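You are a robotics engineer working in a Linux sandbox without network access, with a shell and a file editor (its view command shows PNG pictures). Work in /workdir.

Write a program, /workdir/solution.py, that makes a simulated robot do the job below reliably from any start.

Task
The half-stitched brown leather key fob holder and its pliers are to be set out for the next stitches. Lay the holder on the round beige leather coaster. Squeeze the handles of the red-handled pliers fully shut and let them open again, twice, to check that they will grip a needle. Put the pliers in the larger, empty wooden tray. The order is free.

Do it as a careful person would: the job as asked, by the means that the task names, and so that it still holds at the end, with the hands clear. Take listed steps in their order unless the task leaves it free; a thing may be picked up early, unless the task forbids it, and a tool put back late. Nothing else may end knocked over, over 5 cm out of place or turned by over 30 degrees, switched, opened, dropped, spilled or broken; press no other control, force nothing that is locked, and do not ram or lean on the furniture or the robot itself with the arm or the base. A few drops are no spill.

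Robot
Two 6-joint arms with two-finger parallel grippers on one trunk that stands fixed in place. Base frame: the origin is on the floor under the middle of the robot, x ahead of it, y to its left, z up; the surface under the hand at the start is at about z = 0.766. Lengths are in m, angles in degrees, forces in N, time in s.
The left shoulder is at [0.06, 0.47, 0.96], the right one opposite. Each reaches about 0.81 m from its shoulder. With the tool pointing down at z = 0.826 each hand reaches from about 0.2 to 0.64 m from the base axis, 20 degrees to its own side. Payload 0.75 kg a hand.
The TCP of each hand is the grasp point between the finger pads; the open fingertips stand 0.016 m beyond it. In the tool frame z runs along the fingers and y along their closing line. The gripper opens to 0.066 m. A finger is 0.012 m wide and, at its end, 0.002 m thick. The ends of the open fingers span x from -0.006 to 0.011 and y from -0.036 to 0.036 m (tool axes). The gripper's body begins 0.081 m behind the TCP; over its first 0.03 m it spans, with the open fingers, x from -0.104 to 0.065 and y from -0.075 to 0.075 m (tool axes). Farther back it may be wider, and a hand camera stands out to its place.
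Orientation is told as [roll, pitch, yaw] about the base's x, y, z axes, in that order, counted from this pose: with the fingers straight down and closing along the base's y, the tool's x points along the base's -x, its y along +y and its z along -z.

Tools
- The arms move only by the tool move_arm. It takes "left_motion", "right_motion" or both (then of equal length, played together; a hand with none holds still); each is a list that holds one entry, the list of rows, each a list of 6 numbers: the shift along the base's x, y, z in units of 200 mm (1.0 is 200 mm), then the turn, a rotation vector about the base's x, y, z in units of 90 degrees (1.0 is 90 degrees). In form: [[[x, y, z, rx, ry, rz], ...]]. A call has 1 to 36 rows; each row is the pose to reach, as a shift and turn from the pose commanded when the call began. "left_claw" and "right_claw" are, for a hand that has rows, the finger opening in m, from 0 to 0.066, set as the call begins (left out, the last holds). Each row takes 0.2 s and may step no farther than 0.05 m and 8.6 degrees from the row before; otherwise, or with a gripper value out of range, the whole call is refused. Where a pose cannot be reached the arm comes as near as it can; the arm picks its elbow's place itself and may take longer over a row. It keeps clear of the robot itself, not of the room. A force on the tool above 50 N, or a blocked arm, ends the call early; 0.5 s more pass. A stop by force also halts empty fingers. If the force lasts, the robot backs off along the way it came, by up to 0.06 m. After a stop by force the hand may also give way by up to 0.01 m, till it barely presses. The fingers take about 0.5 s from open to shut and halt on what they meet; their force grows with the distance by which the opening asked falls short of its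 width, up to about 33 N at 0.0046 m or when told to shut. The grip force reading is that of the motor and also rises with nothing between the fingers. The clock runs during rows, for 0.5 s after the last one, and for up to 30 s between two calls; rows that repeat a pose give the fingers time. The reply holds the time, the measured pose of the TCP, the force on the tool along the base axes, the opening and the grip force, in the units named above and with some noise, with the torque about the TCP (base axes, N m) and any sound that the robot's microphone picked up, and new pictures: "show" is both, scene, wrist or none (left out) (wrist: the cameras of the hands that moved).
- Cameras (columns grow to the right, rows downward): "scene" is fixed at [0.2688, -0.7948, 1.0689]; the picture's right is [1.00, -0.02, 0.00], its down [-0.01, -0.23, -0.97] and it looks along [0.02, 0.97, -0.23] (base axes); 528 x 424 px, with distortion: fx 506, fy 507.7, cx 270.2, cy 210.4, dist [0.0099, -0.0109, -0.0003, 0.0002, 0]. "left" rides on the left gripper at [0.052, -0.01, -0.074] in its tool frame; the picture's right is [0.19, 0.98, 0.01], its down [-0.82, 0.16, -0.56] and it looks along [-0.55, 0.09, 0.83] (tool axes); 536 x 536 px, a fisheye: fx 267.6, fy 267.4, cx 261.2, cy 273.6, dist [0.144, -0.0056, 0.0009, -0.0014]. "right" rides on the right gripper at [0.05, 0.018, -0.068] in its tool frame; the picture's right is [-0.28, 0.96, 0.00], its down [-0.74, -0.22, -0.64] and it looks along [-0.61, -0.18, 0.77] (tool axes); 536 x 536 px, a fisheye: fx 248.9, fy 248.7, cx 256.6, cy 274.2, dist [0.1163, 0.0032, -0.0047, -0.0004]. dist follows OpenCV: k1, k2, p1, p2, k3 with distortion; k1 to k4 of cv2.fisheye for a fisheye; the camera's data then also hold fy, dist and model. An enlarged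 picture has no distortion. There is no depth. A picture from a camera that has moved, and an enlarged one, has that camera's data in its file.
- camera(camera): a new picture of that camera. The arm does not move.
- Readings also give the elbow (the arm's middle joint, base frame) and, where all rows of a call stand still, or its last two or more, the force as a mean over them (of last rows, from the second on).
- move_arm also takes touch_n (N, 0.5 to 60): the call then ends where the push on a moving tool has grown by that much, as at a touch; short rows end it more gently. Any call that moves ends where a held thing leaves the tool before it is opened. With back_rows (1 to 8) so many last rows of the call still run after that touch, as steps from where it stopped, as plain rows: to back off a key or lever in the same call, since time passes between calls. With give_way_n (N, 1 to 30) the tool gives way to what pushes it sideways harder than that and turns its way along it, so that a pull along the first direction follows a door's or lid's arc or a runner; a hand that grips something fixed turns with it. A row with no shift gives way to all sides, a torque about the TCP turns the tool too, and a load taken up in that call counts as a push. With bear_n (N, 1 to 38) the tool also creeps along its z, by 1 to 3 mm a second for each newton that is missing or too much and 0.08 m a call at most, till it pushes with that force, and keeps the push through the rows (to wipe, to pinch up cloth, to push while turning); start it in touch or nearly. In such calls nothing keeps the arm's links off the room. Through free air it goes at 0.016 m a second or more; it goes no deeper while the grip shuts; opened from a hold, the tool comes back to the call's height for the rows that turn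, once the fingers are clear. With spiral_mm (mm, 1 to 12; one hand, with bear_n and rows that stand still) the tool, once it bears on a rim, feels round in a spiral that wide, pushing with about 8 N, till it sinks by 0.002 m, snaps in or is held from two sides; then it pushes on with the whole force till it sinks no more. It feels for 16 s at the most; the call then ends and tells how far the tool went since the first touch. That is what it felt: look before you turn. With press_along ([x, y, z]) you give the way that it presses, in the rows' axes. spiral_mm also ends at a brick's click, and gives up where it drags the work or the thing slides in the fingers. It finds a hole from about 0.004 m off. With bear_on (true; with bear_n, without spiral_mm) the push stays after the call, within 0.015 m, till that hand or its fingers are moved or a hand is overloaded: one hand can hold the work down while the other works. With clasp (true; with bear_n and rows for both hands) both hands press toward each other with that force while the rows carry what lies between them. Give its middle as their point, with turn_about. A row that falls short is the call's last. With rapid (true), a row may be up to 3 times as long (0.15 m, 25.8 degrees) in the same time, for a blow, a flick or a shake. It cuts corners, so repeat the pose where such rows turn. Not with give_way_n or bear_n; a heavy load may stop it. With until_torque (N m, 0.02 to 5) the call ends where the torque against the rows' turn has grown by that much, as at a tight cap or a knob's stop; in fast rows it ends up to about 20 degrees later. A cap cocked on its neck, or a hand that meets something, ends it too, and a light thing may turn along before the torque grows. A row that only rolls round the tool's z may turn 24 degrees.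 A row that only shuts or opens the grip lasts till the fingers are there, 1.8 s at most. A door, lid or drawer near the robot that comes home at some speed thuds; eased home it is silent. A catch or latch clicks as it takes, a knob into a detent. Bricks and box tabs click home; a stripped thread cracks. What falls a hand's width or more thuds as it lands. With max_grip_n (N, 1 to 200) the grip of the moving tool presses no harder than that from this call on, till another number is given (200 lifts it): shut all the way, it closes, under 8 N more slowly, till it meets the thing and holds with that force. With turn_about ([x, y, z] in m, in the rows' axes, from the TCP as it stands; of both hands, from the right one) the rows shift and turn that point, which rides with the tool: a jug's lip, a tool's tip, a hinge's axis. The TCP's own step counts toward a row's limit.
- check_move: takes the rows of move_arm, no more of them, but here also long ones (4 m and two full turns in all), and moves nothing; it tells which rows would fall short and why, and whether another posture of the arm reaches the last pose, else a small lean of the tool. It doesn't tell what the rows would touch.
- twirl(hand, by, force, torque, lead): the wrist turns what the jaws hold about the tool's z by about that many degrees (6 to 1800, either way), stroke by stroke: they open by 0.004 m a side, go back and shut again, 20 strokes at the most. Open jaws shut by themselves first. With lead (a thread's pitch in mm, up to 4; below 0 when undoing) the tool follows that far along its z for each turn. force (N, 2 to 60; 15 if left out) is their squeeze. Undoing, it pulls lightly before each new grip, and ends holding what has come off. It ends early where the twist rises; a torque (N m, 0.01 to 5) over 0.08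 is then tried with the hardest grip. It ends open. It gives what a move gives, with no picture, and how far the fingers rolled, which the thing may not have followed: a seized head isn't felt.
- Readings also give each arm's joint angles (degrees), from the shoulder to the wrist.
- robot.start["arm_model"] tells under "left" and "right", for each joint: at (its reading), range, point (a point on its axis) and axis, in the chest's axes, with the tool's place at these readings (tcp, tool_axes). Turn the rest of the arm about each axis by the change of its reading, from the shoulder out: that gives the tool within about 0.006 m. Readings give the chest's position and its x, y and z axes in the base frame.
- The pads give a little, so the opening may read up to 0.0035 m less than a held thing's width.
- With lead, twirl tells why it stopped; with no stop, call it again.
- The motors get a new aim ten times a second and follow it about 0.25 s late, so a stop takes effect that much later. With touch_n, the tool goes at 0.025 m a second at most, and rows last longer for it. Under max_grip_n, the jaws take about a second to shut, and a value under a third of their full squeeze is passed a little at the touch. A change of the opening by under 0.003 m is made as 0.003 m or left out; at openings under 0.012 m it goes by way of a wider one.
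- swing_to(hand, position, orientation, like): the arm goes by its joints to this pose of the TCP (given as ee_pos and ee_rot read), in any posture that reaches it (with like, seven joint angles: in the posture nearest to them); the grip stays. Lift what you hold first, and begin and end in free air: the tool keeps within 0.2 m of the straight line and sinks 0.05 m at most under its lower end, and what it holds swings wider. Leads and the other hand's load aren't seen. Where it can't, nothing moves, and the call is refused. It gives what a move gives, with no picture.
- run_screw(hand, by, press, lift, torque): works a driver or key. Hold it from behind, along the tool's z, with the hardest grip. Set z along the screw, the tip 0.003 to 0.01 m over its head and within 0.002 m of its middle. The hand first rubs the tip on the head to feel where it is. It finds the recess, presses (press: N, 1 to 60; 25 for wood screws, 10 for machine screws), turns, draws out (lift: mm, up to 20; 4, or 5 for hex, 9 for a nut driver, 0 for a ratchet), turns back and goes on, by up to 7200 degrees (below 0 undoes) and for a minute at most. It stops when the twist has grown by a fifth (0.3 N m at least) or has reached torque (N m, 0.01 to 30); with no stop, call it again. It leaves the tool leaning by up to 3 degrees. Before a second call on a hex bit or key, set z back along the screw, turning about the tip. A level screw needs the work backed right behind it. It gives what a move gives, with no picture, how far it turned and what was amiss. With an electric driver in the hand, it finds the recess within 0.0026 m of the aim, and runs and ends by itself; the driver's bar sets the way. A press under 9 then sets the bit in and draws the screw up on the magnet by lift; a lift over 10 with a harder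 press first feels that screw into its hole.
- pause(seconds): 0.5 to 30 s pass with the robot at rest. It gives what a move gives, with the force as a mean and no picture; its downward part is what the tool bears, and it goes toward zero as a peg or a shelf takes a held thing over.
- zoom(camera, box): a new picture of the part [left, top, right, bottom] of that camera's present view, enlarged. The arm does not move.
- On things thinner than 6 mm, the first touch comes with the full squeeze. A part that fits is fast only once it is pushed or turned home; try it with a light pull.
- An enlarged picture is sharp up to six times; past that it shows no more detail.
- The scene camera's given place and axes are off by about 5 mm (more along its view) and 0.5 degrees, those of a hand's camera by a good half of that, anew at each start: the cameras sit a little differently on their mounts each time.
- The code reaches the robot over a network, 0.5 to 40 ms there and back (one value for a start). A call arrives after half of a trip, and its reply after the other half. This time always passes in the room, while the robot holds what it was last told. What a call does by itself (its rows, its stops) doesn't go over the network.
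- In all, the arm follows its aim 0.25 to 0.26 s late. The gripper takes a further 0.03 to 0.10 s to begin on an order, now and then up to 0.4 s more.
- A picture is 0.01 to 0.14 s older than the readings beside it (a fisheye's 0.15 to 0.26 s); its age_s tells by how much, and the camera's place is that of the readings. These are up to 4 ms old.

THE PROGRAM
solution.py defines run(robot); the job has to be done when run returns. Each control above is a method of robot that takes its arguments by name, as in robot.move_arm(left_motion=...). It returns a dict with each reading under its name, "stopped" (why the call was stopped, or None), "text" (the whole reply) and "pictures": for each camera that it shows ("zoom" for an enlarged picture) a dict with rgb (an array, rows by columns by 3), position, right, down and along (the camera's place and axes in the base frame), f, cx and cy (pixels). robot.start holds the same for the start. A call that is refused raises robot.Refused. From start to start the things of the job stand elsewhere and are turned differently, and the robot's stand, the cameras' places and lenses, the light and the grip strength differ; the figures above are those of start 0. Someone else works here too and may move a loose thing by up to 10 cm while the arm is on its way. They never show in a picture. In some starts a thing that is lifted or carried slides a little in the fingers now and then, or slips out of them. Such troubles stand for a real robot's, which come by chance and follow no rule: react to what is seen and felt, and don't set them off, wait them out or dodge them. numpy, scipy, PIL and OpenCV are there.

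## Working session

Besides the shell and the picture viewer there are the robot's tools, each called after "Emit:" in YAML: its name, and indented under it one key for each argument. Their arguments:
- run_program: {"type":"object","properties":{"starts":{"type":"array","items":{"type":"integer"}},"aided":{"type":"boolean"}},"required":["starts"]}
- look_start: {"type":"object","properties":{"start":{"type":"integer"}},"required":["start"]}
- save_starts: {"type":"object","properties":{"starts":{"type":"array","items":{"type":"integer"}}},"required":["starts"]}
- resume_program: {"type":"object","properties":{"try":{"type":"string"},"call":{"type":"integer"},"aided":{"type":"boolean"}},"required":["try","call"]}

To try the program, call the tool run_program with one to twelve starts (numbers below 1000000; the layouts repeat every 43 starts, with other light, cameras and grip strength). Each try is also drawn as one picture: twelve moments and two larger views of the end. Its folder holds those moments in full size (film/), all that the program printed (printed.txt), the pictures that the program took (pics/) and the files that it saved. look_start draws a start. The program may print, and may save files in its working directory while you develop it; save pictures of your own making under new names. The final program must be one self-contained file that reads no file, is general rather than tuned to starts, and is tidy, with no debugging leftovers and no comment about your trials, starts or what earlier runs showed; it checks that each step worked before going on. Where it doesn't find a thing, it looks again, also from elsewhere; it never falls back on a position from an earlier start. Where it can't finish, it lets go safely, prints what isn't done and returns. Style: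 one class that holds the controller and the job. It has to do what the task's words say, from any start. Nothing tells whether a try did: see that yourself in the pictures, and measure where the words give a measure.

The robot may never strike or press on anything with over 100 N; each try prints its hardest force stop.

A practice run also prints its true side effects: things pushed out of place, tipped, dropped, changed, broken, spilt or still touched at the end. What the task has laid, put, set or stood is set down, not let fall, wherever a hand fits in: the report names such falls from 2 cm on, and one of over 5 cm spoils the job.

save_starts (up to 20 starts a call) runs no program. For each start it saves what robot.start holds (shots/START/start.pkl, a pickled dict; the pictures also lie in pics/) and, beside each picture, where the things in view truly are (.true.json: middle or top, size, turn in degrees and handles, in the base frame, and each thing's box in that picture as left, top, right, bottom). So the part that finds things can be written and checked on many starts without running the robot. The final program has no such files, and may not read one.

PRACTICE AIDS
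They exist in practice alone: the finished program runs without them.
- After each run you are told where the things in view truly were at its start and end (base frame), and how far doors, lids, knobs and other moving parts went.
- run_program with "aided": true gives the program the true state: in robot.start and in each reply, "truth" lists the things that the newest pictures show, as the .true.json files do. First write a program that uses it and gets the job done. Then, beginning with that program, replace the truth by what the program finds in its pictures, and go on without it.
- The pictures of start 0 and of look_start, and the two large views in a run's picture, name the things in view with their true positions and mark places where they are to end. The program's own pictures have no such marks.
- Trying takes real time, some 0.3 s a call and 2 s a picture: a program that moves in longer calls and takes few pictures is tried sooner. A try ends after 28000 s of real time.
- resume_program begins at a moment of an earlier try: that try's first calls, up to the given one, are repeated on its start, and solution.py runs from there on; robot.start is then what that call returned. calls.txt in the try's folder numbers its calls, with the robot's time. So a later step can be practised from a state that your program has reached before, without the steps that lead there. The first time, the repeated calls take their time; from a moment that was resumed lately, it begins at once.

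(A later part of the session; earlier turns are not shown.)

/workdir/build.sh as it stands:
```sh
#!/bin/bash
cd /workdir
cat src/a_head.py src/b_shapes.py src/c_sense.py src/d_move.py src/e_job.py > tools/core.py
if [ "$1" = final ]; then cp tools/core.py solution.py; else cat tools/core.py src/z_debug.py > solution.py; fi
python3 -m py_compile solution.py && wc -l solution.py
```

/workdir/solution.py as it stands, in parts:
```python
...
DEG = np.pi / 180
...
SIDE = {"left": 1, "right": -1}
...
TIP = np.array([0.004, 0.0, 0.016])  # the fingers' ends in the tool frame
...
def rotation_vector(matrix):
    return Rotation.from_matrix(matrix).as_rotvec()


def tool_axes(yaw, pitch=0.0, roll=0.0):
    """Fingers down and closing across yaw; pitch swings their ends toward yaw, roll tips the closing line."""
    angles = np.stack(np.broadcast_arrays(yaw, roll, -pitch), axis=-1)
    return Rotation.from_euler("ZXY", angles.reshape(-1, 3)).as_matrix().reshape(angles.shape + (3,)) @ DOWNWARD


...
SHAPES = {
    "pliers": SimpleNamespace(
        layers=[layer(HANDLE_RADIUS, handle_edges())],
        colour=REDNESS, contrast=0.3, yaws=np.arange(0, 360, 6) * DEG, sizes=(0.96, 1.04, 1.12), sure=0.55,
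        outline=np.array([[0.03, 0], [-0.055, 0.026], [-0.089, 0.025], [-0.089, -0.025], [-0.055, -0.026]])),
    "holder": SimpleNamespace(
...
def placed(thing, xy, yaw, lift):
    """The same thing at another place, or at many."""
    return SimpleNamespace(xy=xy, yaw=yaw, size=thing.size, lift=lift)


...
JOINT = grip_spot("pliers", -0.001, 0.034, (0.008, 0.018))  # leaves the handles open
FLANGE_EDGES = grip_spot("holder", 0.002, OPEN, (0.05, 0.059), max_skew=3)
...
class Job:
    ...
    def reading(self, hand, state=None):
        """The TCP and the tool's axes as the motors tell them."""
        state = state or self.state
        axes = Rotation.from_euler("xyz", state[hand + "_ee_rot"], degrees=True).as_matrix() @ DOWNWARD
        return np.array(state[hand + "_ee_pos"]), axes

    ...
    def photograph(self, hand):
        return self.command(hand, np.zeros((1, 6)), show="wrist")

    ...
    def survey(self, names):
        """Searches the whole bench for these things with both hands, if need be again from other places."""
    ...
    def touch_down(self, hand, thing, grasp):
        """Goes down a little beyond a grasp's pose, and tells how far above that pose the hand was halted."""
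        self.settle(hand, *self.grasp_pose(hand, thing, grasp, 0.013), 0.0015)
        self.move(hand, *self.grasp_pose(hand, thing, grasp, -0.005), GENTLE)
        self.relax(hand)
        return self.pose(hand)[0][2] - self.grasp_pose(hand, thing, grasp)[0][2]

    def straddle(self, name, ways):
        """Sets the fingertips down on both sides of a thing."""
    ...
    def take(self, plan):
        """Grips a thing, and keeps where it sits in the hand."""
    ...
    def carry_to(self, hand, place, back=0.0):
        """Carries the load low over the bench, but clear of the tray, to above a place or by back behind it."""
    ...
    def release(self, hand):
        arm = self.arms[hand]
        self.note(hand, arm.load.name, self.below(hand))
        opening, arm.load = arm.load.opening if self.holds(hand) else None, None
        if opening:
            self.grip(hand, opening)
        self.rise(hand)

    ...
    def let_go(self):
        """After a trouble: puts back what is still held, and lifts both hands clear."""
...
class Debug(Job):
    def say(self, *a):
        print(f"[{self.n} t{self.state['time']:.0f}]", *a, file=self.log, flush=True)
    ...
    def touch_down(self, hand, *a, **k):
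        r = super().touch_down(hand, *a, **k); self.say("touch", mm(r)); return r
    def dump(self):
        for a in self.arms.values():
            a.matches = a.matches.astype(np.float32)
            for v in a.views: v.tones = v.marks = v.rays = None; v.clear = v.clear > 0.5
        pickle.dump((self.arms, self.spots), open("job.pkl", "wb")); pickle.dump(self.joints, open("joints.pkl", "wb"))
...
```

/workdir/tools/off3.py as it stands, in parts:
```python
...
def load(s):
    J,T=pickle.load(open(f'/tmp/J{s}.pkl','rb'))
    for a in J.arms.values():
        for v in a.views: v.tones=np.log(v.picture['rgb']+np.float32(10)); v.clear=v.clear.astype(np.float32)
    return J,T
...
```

```bash
cd /workdir && for s in 2 7; do echo == $s; grep -n -B7 -A3 "STOP" runs/006_start$s/log.txt | cut -c1-220; done
```

```text
== 2
72-[62 t133] same pliers left 1 xy [383.1 117.9] yaw -29.4 size 1.004 lift 0.0 score 0.79/0.79 seen 0.83 []
73-[63 t135] grip left 34.0 -> 34.1 0.0 tip [381.4 118.2  29.5]
74-[64 t136]   move left [382.2 118.4  13. ] err [-0.8  0.9 -0.6] [0.2 0.2 0.3] F [-3.7, 3.4, 5.3] open 34.1 str 483.1
75-[65 t138]   move left [382.2 118.4  -5. ] err [0.  1.2 5.3] [-0.   0.  -0.1] F [-3.4, 3.6, 15.0] open 34.4 str 481.2
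76-[66 t139] touch 0.3
77-[67 t141] grip left 0.0 -> 13.9 28.1 tip [383.5 117.7   1.3]
78-[67 t141]   TRUE shut needle [356. 124. 787.] y-23.0 t0 leathe [635. 100. 794.] y-141.0 t0 joint 11.0
79:[69 t142] STOP the left hand was stopped: stopped in row 5 (left hand): the held thing left the tool; the commanded pose is now the measured one 5 F [6.2, -5.9, 0.0] open 0.0 tip [387.5 114.5 808.8]
80-[70 t144]   move left [387.5 114.5  50. ] err [-1.   0.9 -2.6] [ 0.5  0.5 -0.1] F [-0.2, 0.1, -8.5] open 0.0 str 489.9
81-[71 t146]   move left [386.6 115.4 110. ] err [ 1.8 -0.   1. ] [-0.1 -0.1  0. ] F [0.6, -0.2, -8.8] open 0.0 str 505.8
82-[71 t146]   TRUE before opening needle [357. 122. 787.] y-25.0 t0 leathe [635. 100. 794.] y-141.0 t0 joint 11.0
--
230-[169 t326]   TRUE held needle [ 403. -265.  793.] y148.0 t0 leathe [387. 245. 939.] y173.0 t3 joint 11.0
231-[169 t326]   move left [392.4 243.8 150. ] err [-0.4 -0.4 -0.6] [-0.   0.2 -0.2] F [-12.4, 7.3, -2.7] open 53.9 str 429.9
232-[170 t327]   TRUE held needle [ 403. -265.  793.] y148.0 t0 leathe [387. 245. 939.] y173.0 t3 joint 11.0
233-[170 t327]   cal left 3557 [ 0.1  0.  -0.5 -0.5  1.4  0.  -0.1  0. ] 781.8 mount [ 40.7 -13.7 -65.6]
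234-[170 t327] same coaster left 1 xy [362.4 248.2] yaw -4.7 size 0.994 lift 0.0 score 0.55/0.96 seen 0.40 []
235-[171 t329]   TRUE held needle [ 403. -265.  793.] y148.0 t0 leathe [360. 250. 938.] y172.0 t3 joint 11.0
236-[171 t329]   move left [364.3 248.  149.4] err [ 1.3  0.5 -0.5] [-0.5  0.2 -0.1] F [13.7, -8.9, -0.4] open 53.9 str 408.8
237:[172 t332] STOP the left hand was stopped: stopped in row 8 (left hand): the held thing left the tool; the commanded pose is now the measured one 14 F [1.5, -0.3, -0.1] open 0.0 tip [362.  248.8 853.2]
238-[173 t333]   move left [362.  248.8 110. ] err [ 0.6  0.3 -0.6] [0.4 0.1 0.1] F [0.5, 0.0, -9.5] open 0.0 str 391.2
239-[173 t333]   TRUE before opening needle [ 403. -265.  793.] y148.0 t0 leathe [366. 250. 798.] y-132.0 t180 joint 11.0
240-[175 t336] grip left 66.0 -> 66.0 0.2 tip [362.5 249.1 109.4]
== 7
191-[144 t237] same holder right 1 xy [521.3  10.8] yaw 38.7 size 0.986 lift 0.0 score 0.77/0.77 seen 1.00 []
192-[145 t238]   move right [522.8  12.   15.5] err [0.2 1.4 1.9] [ 0.4 -0.2  0.1] F [-7.5, -9.1, 4.9] open 65.7 str 564.3
193-[146 t240]   move right [522.8  12.   15.5] err [ 1.1 -0.9  0.1] [-0.2 -0.2 -0.4] F [-7.0, -8.2, 4.6] open 65.7 str 564.8
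194-[147 t241]   move right [522.8  12.   -2.5] err [3.3 1.  6. ] [ 0.2 -0.2 -0.3] F [-18.8, -19.3, 8.9] open 65.7 str 566.9
195-[148 t242] touch 1.3
196-[149 t244] grip right 0.0 -> 52.2 28.2 tip [526.   13.2   4.6]
197-[149 t244]   TRUE shut needle [ 351. -177.  756.] y-74.0 t0 leathe [513.  16. 758.] y-141.0 t0 joint 11.0
198:[151 t246] STOP the right hand was stopped: stopped in row 5 (right hand): the held thing left the tool; the commanded pose is now the measured one 5 F [11.6, 13.6, 1.1] open 0.0 tip [525.5  13.6 771.3]
199-[152 t248]   move right [525.5  13.6  50. ] err [ 2.1 -0.5 -2.2] [-0.5  0.1 -0.3] F [-1.0, -1.7, -8.6] open 0.0 str 569.8
200-[153 t250]   move right [527.6  13.1 110. ] err [ 1.4  0.7 -0.8] [ 0.  -0.1 -0.3] F [1.5, 2.3, -9.1] open 0.0 str 576.7
201-[154 t252] grip right 66.0 -> 65.4 0.1 tip [527.8  14.8 109. ]
--
214-[162 t262]   move right [523.5  12.2  15.5] err [-0.1 -1.  -1.1] [-0.3  0.2  0.1] F [-19.0, -19.9, 4.2] open 65.4 str 566.1
215-[163 t264]   move right [523.5  12.2  -2.5] err [3.1 0.8 5.7] [ 0.3 -0.3 -0.1] F [-17.9, -19.7, 9.6] open 65.7 str 567.3
216-[164 t265] touch 0.9
217-[165 t267] grip right 0.0 -> 52.2 28.5 tip [526.7  13.8   3.4]
218-[165 t267]   TRUE shut needle [ 351. -177.  756.] y-74.0 t0 leathe [513.  17. 757.] y-143.0 t0 joint 11.0
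219-[167 t268]   TRUE held needle [ 351. -177.  756.] y-74.0 t0 leathe [513.  15. 771.] y-143.0 t0 joint 11.0
220-[167 t268]   move right [526.7  13.8  22.5] err [-0.  -1.9 -4.5] [-0.5  0.2 -0.2] F [15.1, 16.4, -10.8] open 52.2 str 566.7
221:[168 t272] STOP the right hand was stopped: stopped in row 11 (right hand): the held thing left the tool; the commanded pose is now the measured one 25 F [8.8, 12.6, -0.7] open 0.0 tip [437.7  57.8 769.8]
222-[169 t274]   move right [437.7  57.8  50. ] err [-0.2 -1.2 -5.7] [-0.8  0.4 -0.3] F [-1.6, -1.4, -9.9] open 0.0 str 544.0
223-[170 t275]   move right [437.5  56.6 110. ] err [0.8 1.5 0.8] [0.1 0.1 0.2] F [-2.6, -1.5, -9.3] open 0.0 str 552.0
224-[171 t277] grip right 66.0 -> 66.0 0.0 tip [438.6  58.  111.9]
--
246-[185 t310]   move left [432.1  55.1  13. ] err [ 0.5  1.8 -1.3] [ 0.2 -0.   0.3] F [-16.8, 19.1, 1.9] open 66.0 str 562.0
247-[186 t311]   move left [432.1  55.1  13. ] err [-0.   1.9 -3. ] [ 0.2  0.1 -0.1] F [-12.7, 14.5, 3.5] open 66.0 str 562.2
248-[187 t312]   move left [432.1  55.1  13. ] err [ 0.1 -0.3 -0.1] [-0.1  0.3 -0. ] F [-2.9, 3.0, -3.9] open 66.0 str 563.4
249-[188 t314]   move left [432.1  55.1  -5. ] err [ 0.1 -2.8  5.2] [-0.7 -0.2 -0. ] F [6.4, -7.8, 9.1] open 66.0 str 562.2
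250-[189 t315] touch 3.5
251-[190 t317] grip left 0.0 -> 53.1 27.9 tip [432.5  50.8   3.6]
252-[190 t317]   TRUE shut needle [ 351. -177.  756.] y-74.0 t0 leathe [442.  55. 757.] y-112.0 t1 joint 11.0
253:[192 t319] STOP the left hand was stopped: stopped in row 5 (left hand): the held thing left the tool; the commanded pose is now the measured one 5 F [-7.2, 7.9, -0.3] open 0.0 tip [433.5  49.  769.3]
254-[193 t320]   move left [433.5  49.   50. ] err [-0.1  0.3 -1.8] [ 0.4  0.3 -0.1] F [-2.0, 2.8, -9.1] open 0.0 str 567.8
255-[194 t322]   move left [433.4  49.3 110. ] err [ 1.8 -1.1 -0.5] [-0.2 -0.   0.1] F [-2.1, 1.8, -8.0] open 0.0 str 578.0
256-[195 t324] grip left 66.0 -> 65.7 0.0 tip [436.   48.8 111. ]
```

```bash
cd /workdir && sed -n 20,75p runs/006_start7/log.txt | cut -c1-200
```

```text
[30 t52]   cal right 511 [-0.   0.  -1.9 -1.   0.1  0.2 -0.1 -0.1] 745.9 mount [ 50.3  11.5 -72.9]
[31 t57]   move right [ 270. -420.  199.] err [ 1.4 -0.9  3.6] [ 0.9  0.3 -0.4] F [13.3, 3.9, 0.5] open 66.0 str 301.4
[31 t57] see pliers left 6 xy [209.  -51.8] yaw -98.0 size 0.971 lift 0.0 score 0.64/0.64 seen 1.00 [0.37, 0.34, 0.31]
[31 t57] see pliers right 6 xy [226.4 -52.9] yaw -98.0 size 0.967 lift 0.0 score 0.68/0.68 seen 1.00 [0.4, 0.36, 0.35]
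[31 t57] see holder left 6 xy [502.3  12.3] yaw 39.2 size 0.962 lift 0.0 score 0.63/0.63 seen 1.00 [0.34, 0.27, 0.0]
[31 t57] see holder right 6 xy [519.5  10.9] yaw 39.0 size 0.954 lift 0.0 score 0.71/0.71 seen 1.00 [0.41, 0.3, 0.29]
[31 t57] see coaster left 6 xy [277.1 124.3] yaw 1.3 size 0.966 lift 0.0 score 0.95/0.95 seen 1.00 [0.4, 0.4, 0.4]
[31 t57] see coaster right 6 xy [294.9 122.4] yaw 0.2 size 0.965 lift 0.0 score 0.96/0.96 seen 1.00 [0.87, 0.59, 0.42]
[31 t57] see tray left 6 xy [ 342.2 -162.3] yaw 98.5 size 0.951 lift 0.0 score 0.80/0.80 seen 1.00 [0.68, 0.53, 0.43]
[31 t57] see tray right 6 xy [ 360.8 -177.5] yaw 98.6 size 0.949 lift 0.0 score 0.88/0.88 seen 1.00 [0.72, 0.69, 0.56]
[31 t57] plan pliers left [ 0. -5. -3.] 1.01 in_place xy [209.  -51.8] yaw -98.0 size 0.971 lift 0.0
[32 t92]   move left [217.1   5.9 200.5] err [  1.    1.4 -10.5] [0.9 0.8 0.5] F [-7.5, 22.0, -5.8] open 66.0 str 553.5
[33 t94]   move left [217.1   5.9 110.4] err [-1.6  1.6 -1.4] [0.1 0.3 0. ] F [1.9, -4.9, 5.1] open 66.0 str 527.2
[34 t95]   cal left 452 [-0.  -0.1 -1.   2.4 -0.4  0.   0.   0. ] 745.2 mount [ 51.9  -6.3 -66.2]
[34 t95] same pliers left 1 xy [208.9 -51. ] yaw -97.9 size 0.971 lift 0.0 score 0.72/0.72 seen 1.00 []
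[34 t95] plan pliers left [ 0. -5. -3.] 1.01 in_place xy [208.9 -51. ] yaw -97.9 size 0.971 lift 0.0
[35 t97]   move left [217.    6.7  60.4] err [-0.5  1.2  5. ] [-0.  -0.3 -0.2] F [1.4, -5.1, 5.6] open 66.0 str 518.6
[36 t98]   cal left 534 [-0.  -0.1 -1.   2.4 -0.4  0.   0.   0. ] 745.0 mount [ 51.9  -6.3 -66.2]
[36 t98] same pliers left 1 xy [209.4 -50.9] yaw -97.9 size 0.972 lift 0.0 score 0.75/0.75 seen 1.00 []
[37 t99]   move left [217.4   6.8  30.4] err [-0.6  1.3 34.1] [ 0.1 -0.4 -0.3] F [1.6, -1.9, 4.8] open 66.0 str 518.6
[38 t100]   cal left 598 [ 0.  -0.1 -1.   2.3 -0.5  0.   0.   0. ] 744.7 mount [ 51.9  -6.3 -66.2]
[38 t100] same pliers left 1 xy [209.8 -50.9] yaw -97.9 size 0.973 lift 0.0 score 0.75/0.75 seen 1.00 []
[39 t101]   move left [217.8   6.9  13.4] err [ 0.   1.7 47.1] [-0.2 -0.4 -0.3] F [0.3, -5.8, 5.0] open 66.0 str 517.2
[40 t102]   move left [217.8   6.9  13.4] err [ 0.2  2.1 45.6] [-0.  -0.4 -0.3] F [-0.3, -1.4, 5.5] open 66.0 str 517.2
[41 t102]   move left [217.8   6.9  13.4] err [ 0.2  2.1 45.6] [-0.  -0.4 -0.3] F [-0.2, -1.2, 4.0] open 66.0 str 517.2
[42 t103]   move left [217.8   6.9  13.4] err [ 0.2  2.1 45.6] [-0.  -0.4 -0.3] F [-0.4, -1.6, 4.4] open 66.0 str 517.2
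[43 t104]   move left [217.8   6.9  -4.6] err [ 0.2  2.1 63.6] [-0.  -0.4 -0.3] F [0.1, -1.4, 4.4] open 66.0 str 517.2
[44 t105] touch 58.8
[45 t106]   move left [217.8  10.  110. ] err [-0.2  0.8 -2.4] [0.3 0.1 0.3] F [-1.2, 3.2, -8.9] open 66.0 str 525.4
[45 t106] plan pliers left [ 0. -5. -3.] 1.01 in_place xy [209.8 -50.9] yaw -97.9 size 0.973 lift 0.0
[46 t108]   move left [217.8   6.9 110.4] err [ 1.4 -0.1  1.2] [-0.1 -0.3  0. ] F [-7.2, 19.3, -1.5] open 66.0 str 528.2
[47 t108]   cal left 729 [ 0.  -0.1 -1.   2.4 -0.5  0.   0.   0. ] 745.0 mount [ 51.9  -6.3 -66.2]
[47 t108] same pliers left 1 xy [209.6 -50.9] yaw -97.9 size 0.971 lift 0.0 score 0.71/0.71 seen 1.00 []
[47 t108] plan pliers left [ 0. -5. -3.] 1.01 in_place xy [209.6 -50.9] yaw -97.9 size 0.971 lift 0.0
[48 t110]   move left [217.6   6.8  60.4] err [-0.4 -0.2  6.7] [-0.   0.3  0. ] F [1.0, -4.5, 4.5] open 66.0 str 520.9
[49 t111]   cal left 857 [ 0.  -0.1 -1.   2.4 -0.5  0.   0.   0. ] 744.9 mount [ 51.9  -6.3 -66.2]
[49 t111] same pliers left 1 xy [209.8 -50.8] yaw -97.7 size 0.970 lift 0.0 score 0.75/0.75 seen 1.00 []
[50 t112]   move left [217.6   6.9  30.4] err [-0.4 -0.5 33.2] [-0.1  0.1 -0.2] F [1.9, -5.3, 5.6] open 66.0 str 520.2
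[51 t113]   cal left 978 [ 0.  -0.1 -1.   2.4 -0.5  0.   0.   0. ] 745.1 mount [ 51.9  -6.3 -66.2]
[51 t113] same pliers left 1 xy [209.7 -50.8] yaw -97.8 size 0.972 lift 0.0 score 0.75/0.75 seen 1.00 []
[52 t114]   move left [217.7   6.9  13.4] err [-0.3 -0.7 49.1] [-0.1  0.1 -0. ] F [1.4, -4.7, 5.3] open 66.0 str 520.3
[53 t115]   move left [217.7   6.9  13.4] err [-0.3 -0.7 49.1] [-0.1  0.1 -0. ] F [1.7, -5.6, 4.7] open 66.0 str 520.3
[54 t116]   move left [217.7   6.9  13.4] err [-0.3 -0.7 49.1] [-0.1  0.1 -0. ] F [1.5, -5.4, 5.7] open 66.0 str 520.3
[55 t116]   move left [217.7   6.9  13.4] err [-0.3 -0.7 49.1] [-0.1  0.1 -0. ] F [1.8, -3.7, 5.1] open 66.0 str 520.3
[56 t118]   move left [217.7   6.9  -4.6] err [-0.4 -0.4 64.9] [-0.2  0.2 -0. ] F [1.5, -4.2, 5.4] open 66.0 str 519.3
[57 t119] touch 60.0
[58 t120]   move left [217.6   7.  110. ] err [ 1.1 -1.6  0.2] [0.2 0.1 0.1] F [0.0, 2.6, -9.0] open 66.0 str 530.3
[58 t120] plan pliers left [ 0. -5. -3.] 1.01 in_place xy [209.7 -50.8] yaw -97.8 size 0.972 lift 0.0
[59 t121]   move left [217.7   6.9 110.4] err [ 0.7  0.1 -1.1] [-0.3  0.2  0.1] F [6.8, -22.3, -1.4] open 66.0 str 526.8
[60 t122]   cal left 1209 [ 0.  -0.1 -1.   2.4 -0.5  0.  -0.   0. ] 745.6 mount [ 51.9  -6.3 -66.2]
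[60 t122] same pliers left 1 xy [209.7 -50.5] yaw -97.8 size 0.969 lift 0.0 score 0.72/0.72 seen 1.00 []
[60 t122] plan pliers left [ 0. -5. -3.] 1.01 in_place xy [209.7 -50.5] yaw -97.8 size 0.969 lift 0.0
[61 t124]   move left [217.7   7.1  60.4] err [-0.4  1.9  4.8] [-0.5 -0.2  0.4] F [2.0, -4.5, 5.5] open 66.0 str 516.4
[62 t125]   cal left 1389 [ 0.  -0.1 -1.   2.4 -0.5  0.  -0.   0. ] 745.6 mount [ 51.9  -6.3 -66.2]
[62 t125] same pliers left 1 xy [209.6 -50.5] yaw -97.8 size 0.970 lift 0.0 score 0.75/0.75 seen 1.00 []
[63 t126]   move left [217.5   7.1  30.4] err [-0.3  1.8 34.7] [-0.5 -0.2  0.4] F [2.4, -4.6, 4.3] open 66.0 str 516.4
```

View /workdir/runs/006_start7/film.png

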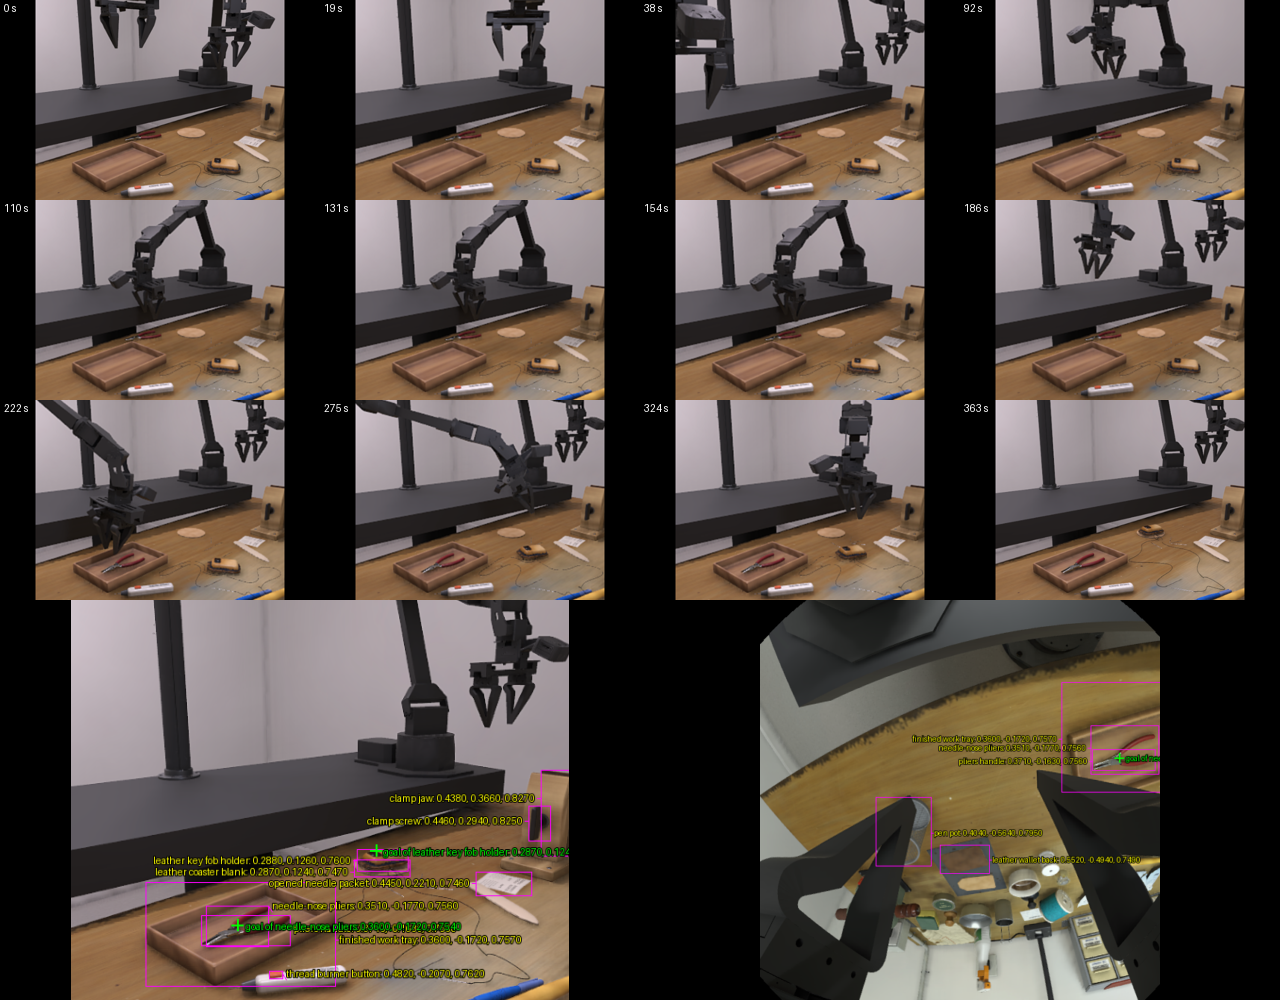

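```bash
cd /workdir && ls runs/006_start7 | head; sed -n 35,46p runs/006_start7/calls.txt | cut -c1-400; cat tools/truth.py; cat tools/offplan.py
```

```text
calls.txt
film
film.png
job.pkl
joints.pkl
log.txt
pics
printed.txt
solution.py
35 96.9 s move_arm
36 97.6 s move_arm
37 98.7 s move_arm
38 99.5 s move_arm
39 100.8 s move_arm
40 101.8 s move_arm
41 102.5 s move_arm
42 103.2 s move_arm
43 104.3 s move_arm
44 105.2 s move_arm
45 106.5 s move_arm
46 107.7 s move_arm
import json,glob,sys
def things(s):
    out={}
    for c in ('scene','left','right'):
        try: j=json.load(open(f'/workdir/shots/{s}/pics/000_{c}.true.json'))
        except Exception: continue
        for t in j['things']:
            k=t['name']
            if k=='waxed thread': k+=str(t['centre'])
            out.setdefault(k,dict(t,seen=[]))['seen'].append(c)
    return out
if __name__=='__main__':
    import pickle
    for s in sorted(int(p.split('/')[-1]) for p in glob.glob('/workdir/shots/*')):
        T=things(s); d=pickle.load(open(f'/workdir/shots/{s}/start.pkl','rb'))
        print('==',s,d['left_ee_pos'],d['right_ee_pos'],d['pictures']['scene']['position'],d['pictures']['scene']['along'], d['chest position'])
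        for k in ('leather key fob holder','leather coaster blank','needle-nose pliers','pliers handle','finished work tray'):
            t=T.get(k)
            if t: print('  ',k,{a:b for a,b in t.items() if a not in('name','box','moves','tilt')})
            else: print('  ',k,'MISSING')
        print('   others',[k for k in T if k not in ('leather key fob holder','leather coaster blank','needle-nose pliers','pliers handle','finished work tray') and not k.startswith('waxed')] if s<2 else '')
import sys,time,pickle,json; sys.path.insert(0,'/workdir/tools')
from off1 import *
from truth import things
def alltall(s):
    o={}
    for c in ('scene','left','right'):
        for t in json.load(open(f'/workdir/shots/{s}/pics/000_{c}.true.json'))['things']:
            if t['name'] in('lid','clamp jaw','clamp screw'): o[t['name']+str(t['centre'])]=t
    return list(o.values())
def job(s):
    d=pickle.load(open(f'shots/{s}/start.pkl','rb')); T=things(s); J=Job(SimpleNamespace(start=d))
    for a in J.arms.values():
        a.bench=T[NAMES['holder']]['foot_top_z'][0]
        for n in NAMES:
            xy,yaw,sz=truth_of(T,n); a.things[n]=SimpleNamespace(xy=xy,yaw=np.float64(yaw),size=sz,lift=0.0)
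    J.clutter=lambda h,p:np.zeros(p.shape[:-1])
    return J
def clearance(J,hand,pose,tall):
    arm=J.arms[hand]; tip,ax=pose; p=J.posture(hand,tip-ax@TIP,ax); w=tip-ax@TIP-arm.hand*ax[:,2]
    e=arm.shoulder+arm.upper*np.r_[np.sin(p.lean)*heading(p.waist),np.cos(p.lean)]
    t=np.linspace(0,1,30)[:,None]; P=np.r_[arm.shoulder+t*(e-arm.shoulder),e+t*(w-e),w+t*(tip-w)]; H=tip+(HULL-TIP)@ax.T; best=1
    for o in tall:
        c=np.array(o['centre']); top=c[2]+(0.01 if o['name']=='lid' else 0.035)
        for Q,r in ((P,0.035),(H,0.0)):
            best=min(best,(np.hypot(np.maximum(length(Q[:,:2]-c[:2])-0.025,0),np.maximum(Q[:,2]-top,0))-r).min())
    return round(best*1000)
if __name__=='__main__':
  for s in range(20):
    J=job(s); o=[]; t=time.time(); tall=alltall(s)
    for name,ways in (('pliers',[(HANDLES,J.in_place)]),('pliers',J.ways('pliers')),('holder',J.ways('holder'))):
      for k in range(3):
        try: p=J.choose(ways)
        except RuntimeError: o.append('NONE'); break
        th=J.arms[p.hand].things[name]
        cl=min(clearance(J,p.hand,J.grasp_pose(p.hand,x,g),tall) for x,g in ((th,p.grasp),(p.place,squared_up(p.grasp))))
        o.append(f"{name[0]}:{p.hand[0]} {np.round(p.grasp[2:5]/DEG).astype(int).tolist()} c{p.cost:.1f} turn{wrap(p.place.yaw-th.yaw)/DEG:.0f} cl{cl}")
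        if p.targets!=J.on_the_way: break
        o[-1]+=f' RELAY {length(p.place.xy-th.xy):.2f}'
        for a in J.arms.values(): a.things[name]=p.place
    print(s,' | '.join(o),round(time.time()-t,1))
```

```bash
cd /workdir && cat > src/x_exp.py <<'EOF'
def probe_plate(job):
    out = []
    for hand, y in (("left", 0.007), ("left", 0.15), ("right", -0.01)):
      tcp0, ax0 = job.reading(hand)
      for z in (0.735, 0.76, 0.79):
        for yaw in (-180, -135, -110, -90, -70, -45, 0, 45, 90):
          for pitch, roll in ((0, 0), (-20, 0), (20, 0), (0, -8), (0, 8)):
            if (hand, y) != ("left", 0.007) and (pitch or roll or z != 0.735): continue
            ax = tool_axes(SIDE[hand] * yaw * DEG, pitch * DEG, roll * DEG)
            rv = rotation_vector(ax @ ax0.T); half = rotation_vector(tool_axes(SIDE[hand] * yaw * DEG / 2) @ ax0.T)
            xs = np.arange(0.31, 0.145, -0.005)
            rows = [np.r_[np.array([0.33, y, 0.85]) - tcp0, half]] + [np.r_[np.array([x, y, z]) - ax @ TIP - tcp0, rv] for x in xs]
            try: r = job.robot.check_move(**{hand + "_motion": [(np.array(rows) / np.repeat([0.2, 90 * DEG], 3)).tolist()]})
            except job.robot.Refused as e: r = {"text": "REFUSED " + str(e)}
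            out.append((hand, y, z, yaw, pitch, roll, {k: v for k, v in r.items() if k != "pictures"}))
    pickle.dump(out, open("probe.pkl", "wb"))
def shuttle(job):
    job.survey(list(SHAPES))
    for name, spot in (("holder", FLANGE_EDGES),) * 3 + (("pliers", JOINT),) * 2:
        try:
            plan = job.straddle(name, [(spot, job.in_place)]); hand = plan.hand; arm = job.arms[hand]
            job.take(plan); o = arm.load.origin
            for j in range(7):
                job.carry_to(hand, placed(o, o.xy + [0.0 if name == "pliers" else -0.05 * (j % 2), 0.05 * (j % 2) * (name == "pliers")], o.yaw, 0.0))
                job.photograph(hand)
            job.touch_down(hand, o, arm.load.grasp); job.release(hand)
        except RuntimeError as e:
            job.say("TROUBLE", e); job.let_go()
def run(robot):
    global PEEK
    PEEK = True
    job = Debug(robot); job.squeezes = 2
    try:
        if abs(robot.start["left_ee_pos"][0] - L7) < 0.001: probe_plate(job)
        shuttle(job)
    except Exception: print(traceback.format_exc()[-700:])
    job.dump()
EOF
python3 - <<'EOF' >> src/x_exp.py
import pickle
print("L7 =",pickle.load(open('/workdir/shots/7/start.pkl','rb'))['left_ee_pos'][0])
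EOF
./build.sh && cat src/x_exp.py >> solution.py && tail -1 solution.py
```

```text
1107 solution.py
L7 = 0.3859
```

Emit:
run_program:
  starts: [7,3,10]
  aided: true

```text
start 7: the program ran to its end; ended at 311 s after 340 calls; force stops 0; side effects: none; picture: runs/007_start7/film.png
truly, at the start (base frame, m): leather key fob holder middle [0.512, 0.017, 0.757], turned -141.0 degrees; leather coaster blank middle [0.286, 0.127, 0.747], turned 77.0 degrees; pliers handle middle [0.238, -0.016, 0.75], turned to 11.0 degrees (shut 11.0, open 0.0); needle-nose pliers middle [0.214, -0.023, 0.75], turned -92.0 degrees; finished work tray middle [0.355, -0.173, 0.757], turned -81.0 degrees; clamp screw middle [0.446, 0.294, 0.825], turned to 0.0 degrees (shut 0.0, open 720.0); spare harness needle middle [0.37, 0.13, 0.746], turned -49.0 degrees; opened needle packet middle [0.445, 0.221, 0.746], its own corners [[0.406, 0.246, 0.746], [0.423, 0.18, 0.746], [0.483, 0.196, 0.746], [0.466, 0.261, 0.746]], 100% lying open; spare harness needle middle [0.409, 0.075, 0.746], turned -88.0 degrees; bone folder middle [0.49, 0.153, 0.749], turned -18.0 degrees; clamp jaw middle [0.438, 0.366, 0.827], slid to 0.0 (shut 0.0, open 0.008); car key fob unlock button middle [0.496, 0.012, 0.761], slid to -0.0 (shut 0.0, open 0.001); glue spatula middle [0.555, 0.247, 0.749], turned -52.0 degrees; lid middle [0.668, 0.158, 0.851], turned -66.0 degrees; thread tail middle [0.518, -0.02, 0.746]; thread burner button middle [0.482, -0.207, 0.762], slid to -0.0 (shut 0.0, open 0.002)
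truly, at the end (base frame, m): leather key fob holder middle [0.512, 0.022, 0.757], turned -140.0 degrees; leather coaster blank middle [0.286, 0.127, 0.747], turned 77.0 degrees; pliers handle middle [0.222, -0.072, 0.75], turned to 11.0 degrees (shut 11.0, open 0.0); needle-nose pliers middle [0.223, -0.096, 0.75], turned -15.0 degrees; finished work tray middle [0.358, -0.17, 0.757], turned -83.0 degrees; clamp jaw middle [0.438, 0.366, 0.827], slid to 0.0 (shut 0.0, open 0.008); spare harness needle middle [0.409, 0.075, 0.746], turned -88.0 degrees; waxed thread middle [0.47, -0.053, 0.746]; clamp screw middle [0.446, 0.294, 0.825], turned to 0.0 degrees (shut 0.0, open 720.0); spare harness needle middle [0.37, 0.13, 0.746], turned -49.0 degrees; broken needle point middle [0.402, 0.127, 0.746], turned -92.0 degrees; car key fob unlock button middle [0.496, 0.017, 0.761], slid to -0.0 (shut 0.0, open 0.001); thread burner button middle [0.482, -0.207, 0.762], slid to -0.0 (shut 0.0, open 0.002); thread burner middle [0.487, -0.195, 0.754], turned -114.0 degrees; car key fob lock button middle [0.505, 0.007, 0.761], slid to -0.0 (shut 0.0, open 0.001); spare harness needle middle [0.465, 0.085, 0.746], turned -81.0 degrees
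truly, parts that move: pliers handle turns from 11 (shut) to 0 (open) degrees: 11 at the start, -0 to 11 on the way, 11 at the end; clamp screw turns from 0 (shut) to 720 (open) degrees: 0 at the start, 0 to 0 on the way, 0 at the end; clamp jaw slides from 0 (shut) to 8 (open) mm: 0 at the start, 0 to 0 on the way, 0 at the end; car key fob unlock button slides from 0 (shut) to 1 (open) mm: -0 at the start, -0 to -0 on the way, -0 at the end; thread burner button slides from 0 (shut) to 2 (open) mm: -0 at the start, -0 to -0 on the way, -0 at the end; press ram slides from 0 (shut) to 26 (open) mm: -0 at the start, -0 to -0 on the way, -0 at the end; press lever turns from 0 (shut) to 87 (open) degrees: -0 at the start, -0 to -0 on the way, -0 at the end; red key loop ring turns from -140 (shut) to 140 (open) degrees: -0 at the start, -0 to -0 on the way, -0 at the end

start 3: the program ran to its end; ended at 352 s after 227 calls; force stops 0; side effects: none; picture: runs/007_start3/film.png
truly, at the start (base frame, m): leather key fob holder middle [0.571, 0.031, 0.765], turned -142.0 degrees; leather coaster blank middle [0.413, 0.152, 0.756], turned -77.0 degrees; pliers handle middle [0.393, -0.007, 0.759], turned to 11.0 degrees (shut 11.0, open 0.0); needle-nose pliers middle [0.412, -0.021, 0.758], turned 35.0 degrees; finished work tray middle [0.363, -0.259, 0.766], turned 81.0 degrees; thread burner button middle [0.495, -0.241, 0.771], slid to -0.0 (shut 0.0, open 0.002); spare harness needle middle [0.464, 0.074, 0.755], turned -128.0 degrees; thread burner middle [0.499, -0.229, 0.762], turned -109.0 degrees; spare harness needle middle [0.483, 0.074, 0.755], turned -98.0 degrees; broken needle point middle [0.489, 0.123, 0.755], turned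 -81.0 degrees; spare harness needle middle [0.509, 0.084, 0.755], turned -105.0 degrees; lid middle [0.573, -0.339, 0.86], turned 53.0 degrees; waxed thread middle [0.514, -0.054, 0.755]; clamp screw middle [0.513, 0.308, 0.833], turned to 0.0 degrees (shut 0.0, open 720.0); opened needle packet middle [0.51, 0.236, 0.755], its own corners [[0.473, 0.262, 0.754], [0.488, 0.196, 0.754], [0.548, 0.21, 0.754], [0.533, 0.275, 0.754]], 100% lying open; bone folder middle [0.554, 0.167, 0.757], turned -19.0 degrees
truly, at the end (base frame, m): leather key fob holder middle [0.571, 0.028, 0.765], turned -147.0 degrees; leather coaster blank middle [0.413, 0.152, 0.756], turned -77.0 degrees; pliers handle middle [0.391, -0.014, 0.759], turned to 11.0 degrees (shut 11.0, open 0.0); needle-nose pliers middle [0.411, -0.027, 0.758], turned 40.0 degrees; finished work tray middle [0.363, -0.259, 0.766], turned 81.0 degrees; spare harness needle middle [0.464, 0.074, 0.755], turned -128.0 degrees; spare harness needle middle [0.483, 0.074, 0.755], turned -98.0 degrees; waxed thread middle [0.51, -0.058, 0.755]; car key fob unlock button middle [0.555, 0.025, 0.769], slid to -0.0 (shut 0.0, open 0.001); spare harness needle middle [0.509, 0.084, 0.755], turned -105.0 degrees; car key fob lock button middle [0.562, 0.015, 0.769], slid to -0.0 (shut 0.0, open 0.001); broken needle point middle [0.489, 0.123, 0.755], turned -81.0 degrees; car key fob middle [0.573, 0.03, 0.763], turned -147.0 degrees; harness needle middle [0.6, -0.056, 0.755], turned 65.0 degrees; bone folder middle [0.554, 0.167, 0.757], turned -19.0 degrees; thread burner middle [0.499, -0.229, 0.762], turned -109.0 degrees
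truly, parts that move: pliers handle turns from 11 (shut) to 0 (open) degrees: 11 at the start, -0 to 11 on the way, 11 at the end; thread burner button slides from 0 (shut) to 2 (open) mm: -0 at the start, -0 to -0 on the way, -0 at the end; clamp screw turns from 0 (shut) to 720 (open) degrees: 0 at the start, 0 to 0 on the way, 0 at the end; clamp jaw slides from 0 (shut) to 7 (open) mm: 0 at the start, 0 to 0 on the way, 0 at the end; car key fob lock button slides from 0 (shut) to 1 (open) mm: -0 at the start, -0 to -0 on the way, -0 at the end; red key loop ring turns from -140 (shut) to 140 (open) degrees: -0 at the start, -0 to -0 on the way, -0 at the end; car key fob unlock button slides from 0 (shut) to 1 (open) mm: -0 at the start, -0 to -0 on the way, -0 at the end

start 10: the program ran to its end; ended at 278 s after 172 calls; force stops 0; side effects: none; picture: runs/007_start10/film.png
truly, at the start (base frame, m): leather key fob holder middle [0.646, -0.112, 0.879], turned -146.0 degrees; leather coaster blank middle [0.405, 0.064, 0.868], turned 31.0 degrees; pliers handle middle [0.384, -0.107, 0.871], turned to 11.0 degrees (shut 11.0, open 0.0); needle-nose pliers middle [0.358, -0.116, 0.871], turned -91.0 degrees; finished work tray middle [0.423, -0.384, 0.878], turned -87.0 degrees; clamp screw middle [0.6, 0.21, 0.957], turned to 0.0 degrees (shut 0.0, open 720.0); opened needle packet middle [0.591, 0.128, 0.867], its own corners [[0.55, 0.16, 0.866], [0.562, 0.084, 0.866], [0.632, 0.095, 0.866], [0.62, 0.171, 0.866]], 100% lying open; spare harness needle middle [0.589, -0.05, 0.867], turned -132.0 degrees; bone folder middle [0.636, 0.046, 0.869], turned -23.0 degrees; clamp jaw middle [0.598, 0.294, 0.959], slid to 0.0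 (shut 0.0, open 0.009); lid middle [0.609, -0.531, 1.023], turned 69.0 degrees; thread burner middle [0.633, -0.349, 0.875], turned -35.0 degrees; lid middle [0.382, -0.673, 1.001], turned -91.0 degrees; waxed thread middle [0.628, -0.227, 0.87]; thread burner button middle [0.644, -0.357, 0.885], slid to -0.0 (shut 0.0, open 0.002)
truly, at the end (base frame, m): leather key fob holder middle [0.638, -0.1, 0.879], turned -150.0 degrees; leather coaster blank middle [0.405, 0.064, 0.868], turned 31.0 degrees; pliers handle middle [0.387, -0.106, 0.871], turned to 11.0 degrees (shut 11.0, open 0.0); needle-nose pliers middle [0.36, -0.115, 0.871], turned -92.0 degrees; finished work tray middle [0.423, -0.384, 0.878], turned -87.0 degrees; spare harness needle middle [0.555, -0.042, 0.867], turned -111.0 degrees; broken needle point middle [0.496, 0.036, 0.867], turned -87.0 degrees; spare harness needle middle [0.537, 0.025, 0.867], turned -83.0 degrees; spare harness needle middle [0.589, -0.05, 0.867], turned -132.0 degrees; car key fob unlock button middle [0.619, -0.102, 0.883], slid to -0.0 (shut 0.0, open 0.001); car key fob lock button middle [0.626, -0.115, 0.883], slid to -0.0 (shut 0.0, open 0.001); thread tail middle [0.632, -0.135, 0.867]; car key fob middle [0.64, -0.098, 0.876], turned -150.0 degrees; waxed thread middle [0.628, -0.226, 0.87]; harness needle middle [0.641, -0.232, 0.867], turned 106.0 degrees; bone folder middle [0.636, 0.046, 0.869], turned -23.0 degrees
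truly, parts that move: pliers handle turns from 11 (shut) to 0 (open) degrees: 11 at the start, 11 to 11 on the way, 11 at the end; clamp screw turns from 0 (shut) to 720 (open) degrees: 0 at the start, 0 to 0 on the way, 0 at the end; clamp jaw slides from 0 (shut) to 9 (open) mm: 0 at the start, 0 to 0 on the way, 0 at the end; thread burner button slides from 0 (shut) to 2 (open) mm: -0 at the start, -0 to -0 on the way, -0 at the end; car key fob lock button slides from 0 (shut) to 1 (open) mm: -0 at the start, -0 to -0 on the way, -0 at the end; car key fob unlock button slides from 0 (shut) to 1 (open) mm: -0 at the start, -0 to -0 on the way, -0 at the end
```

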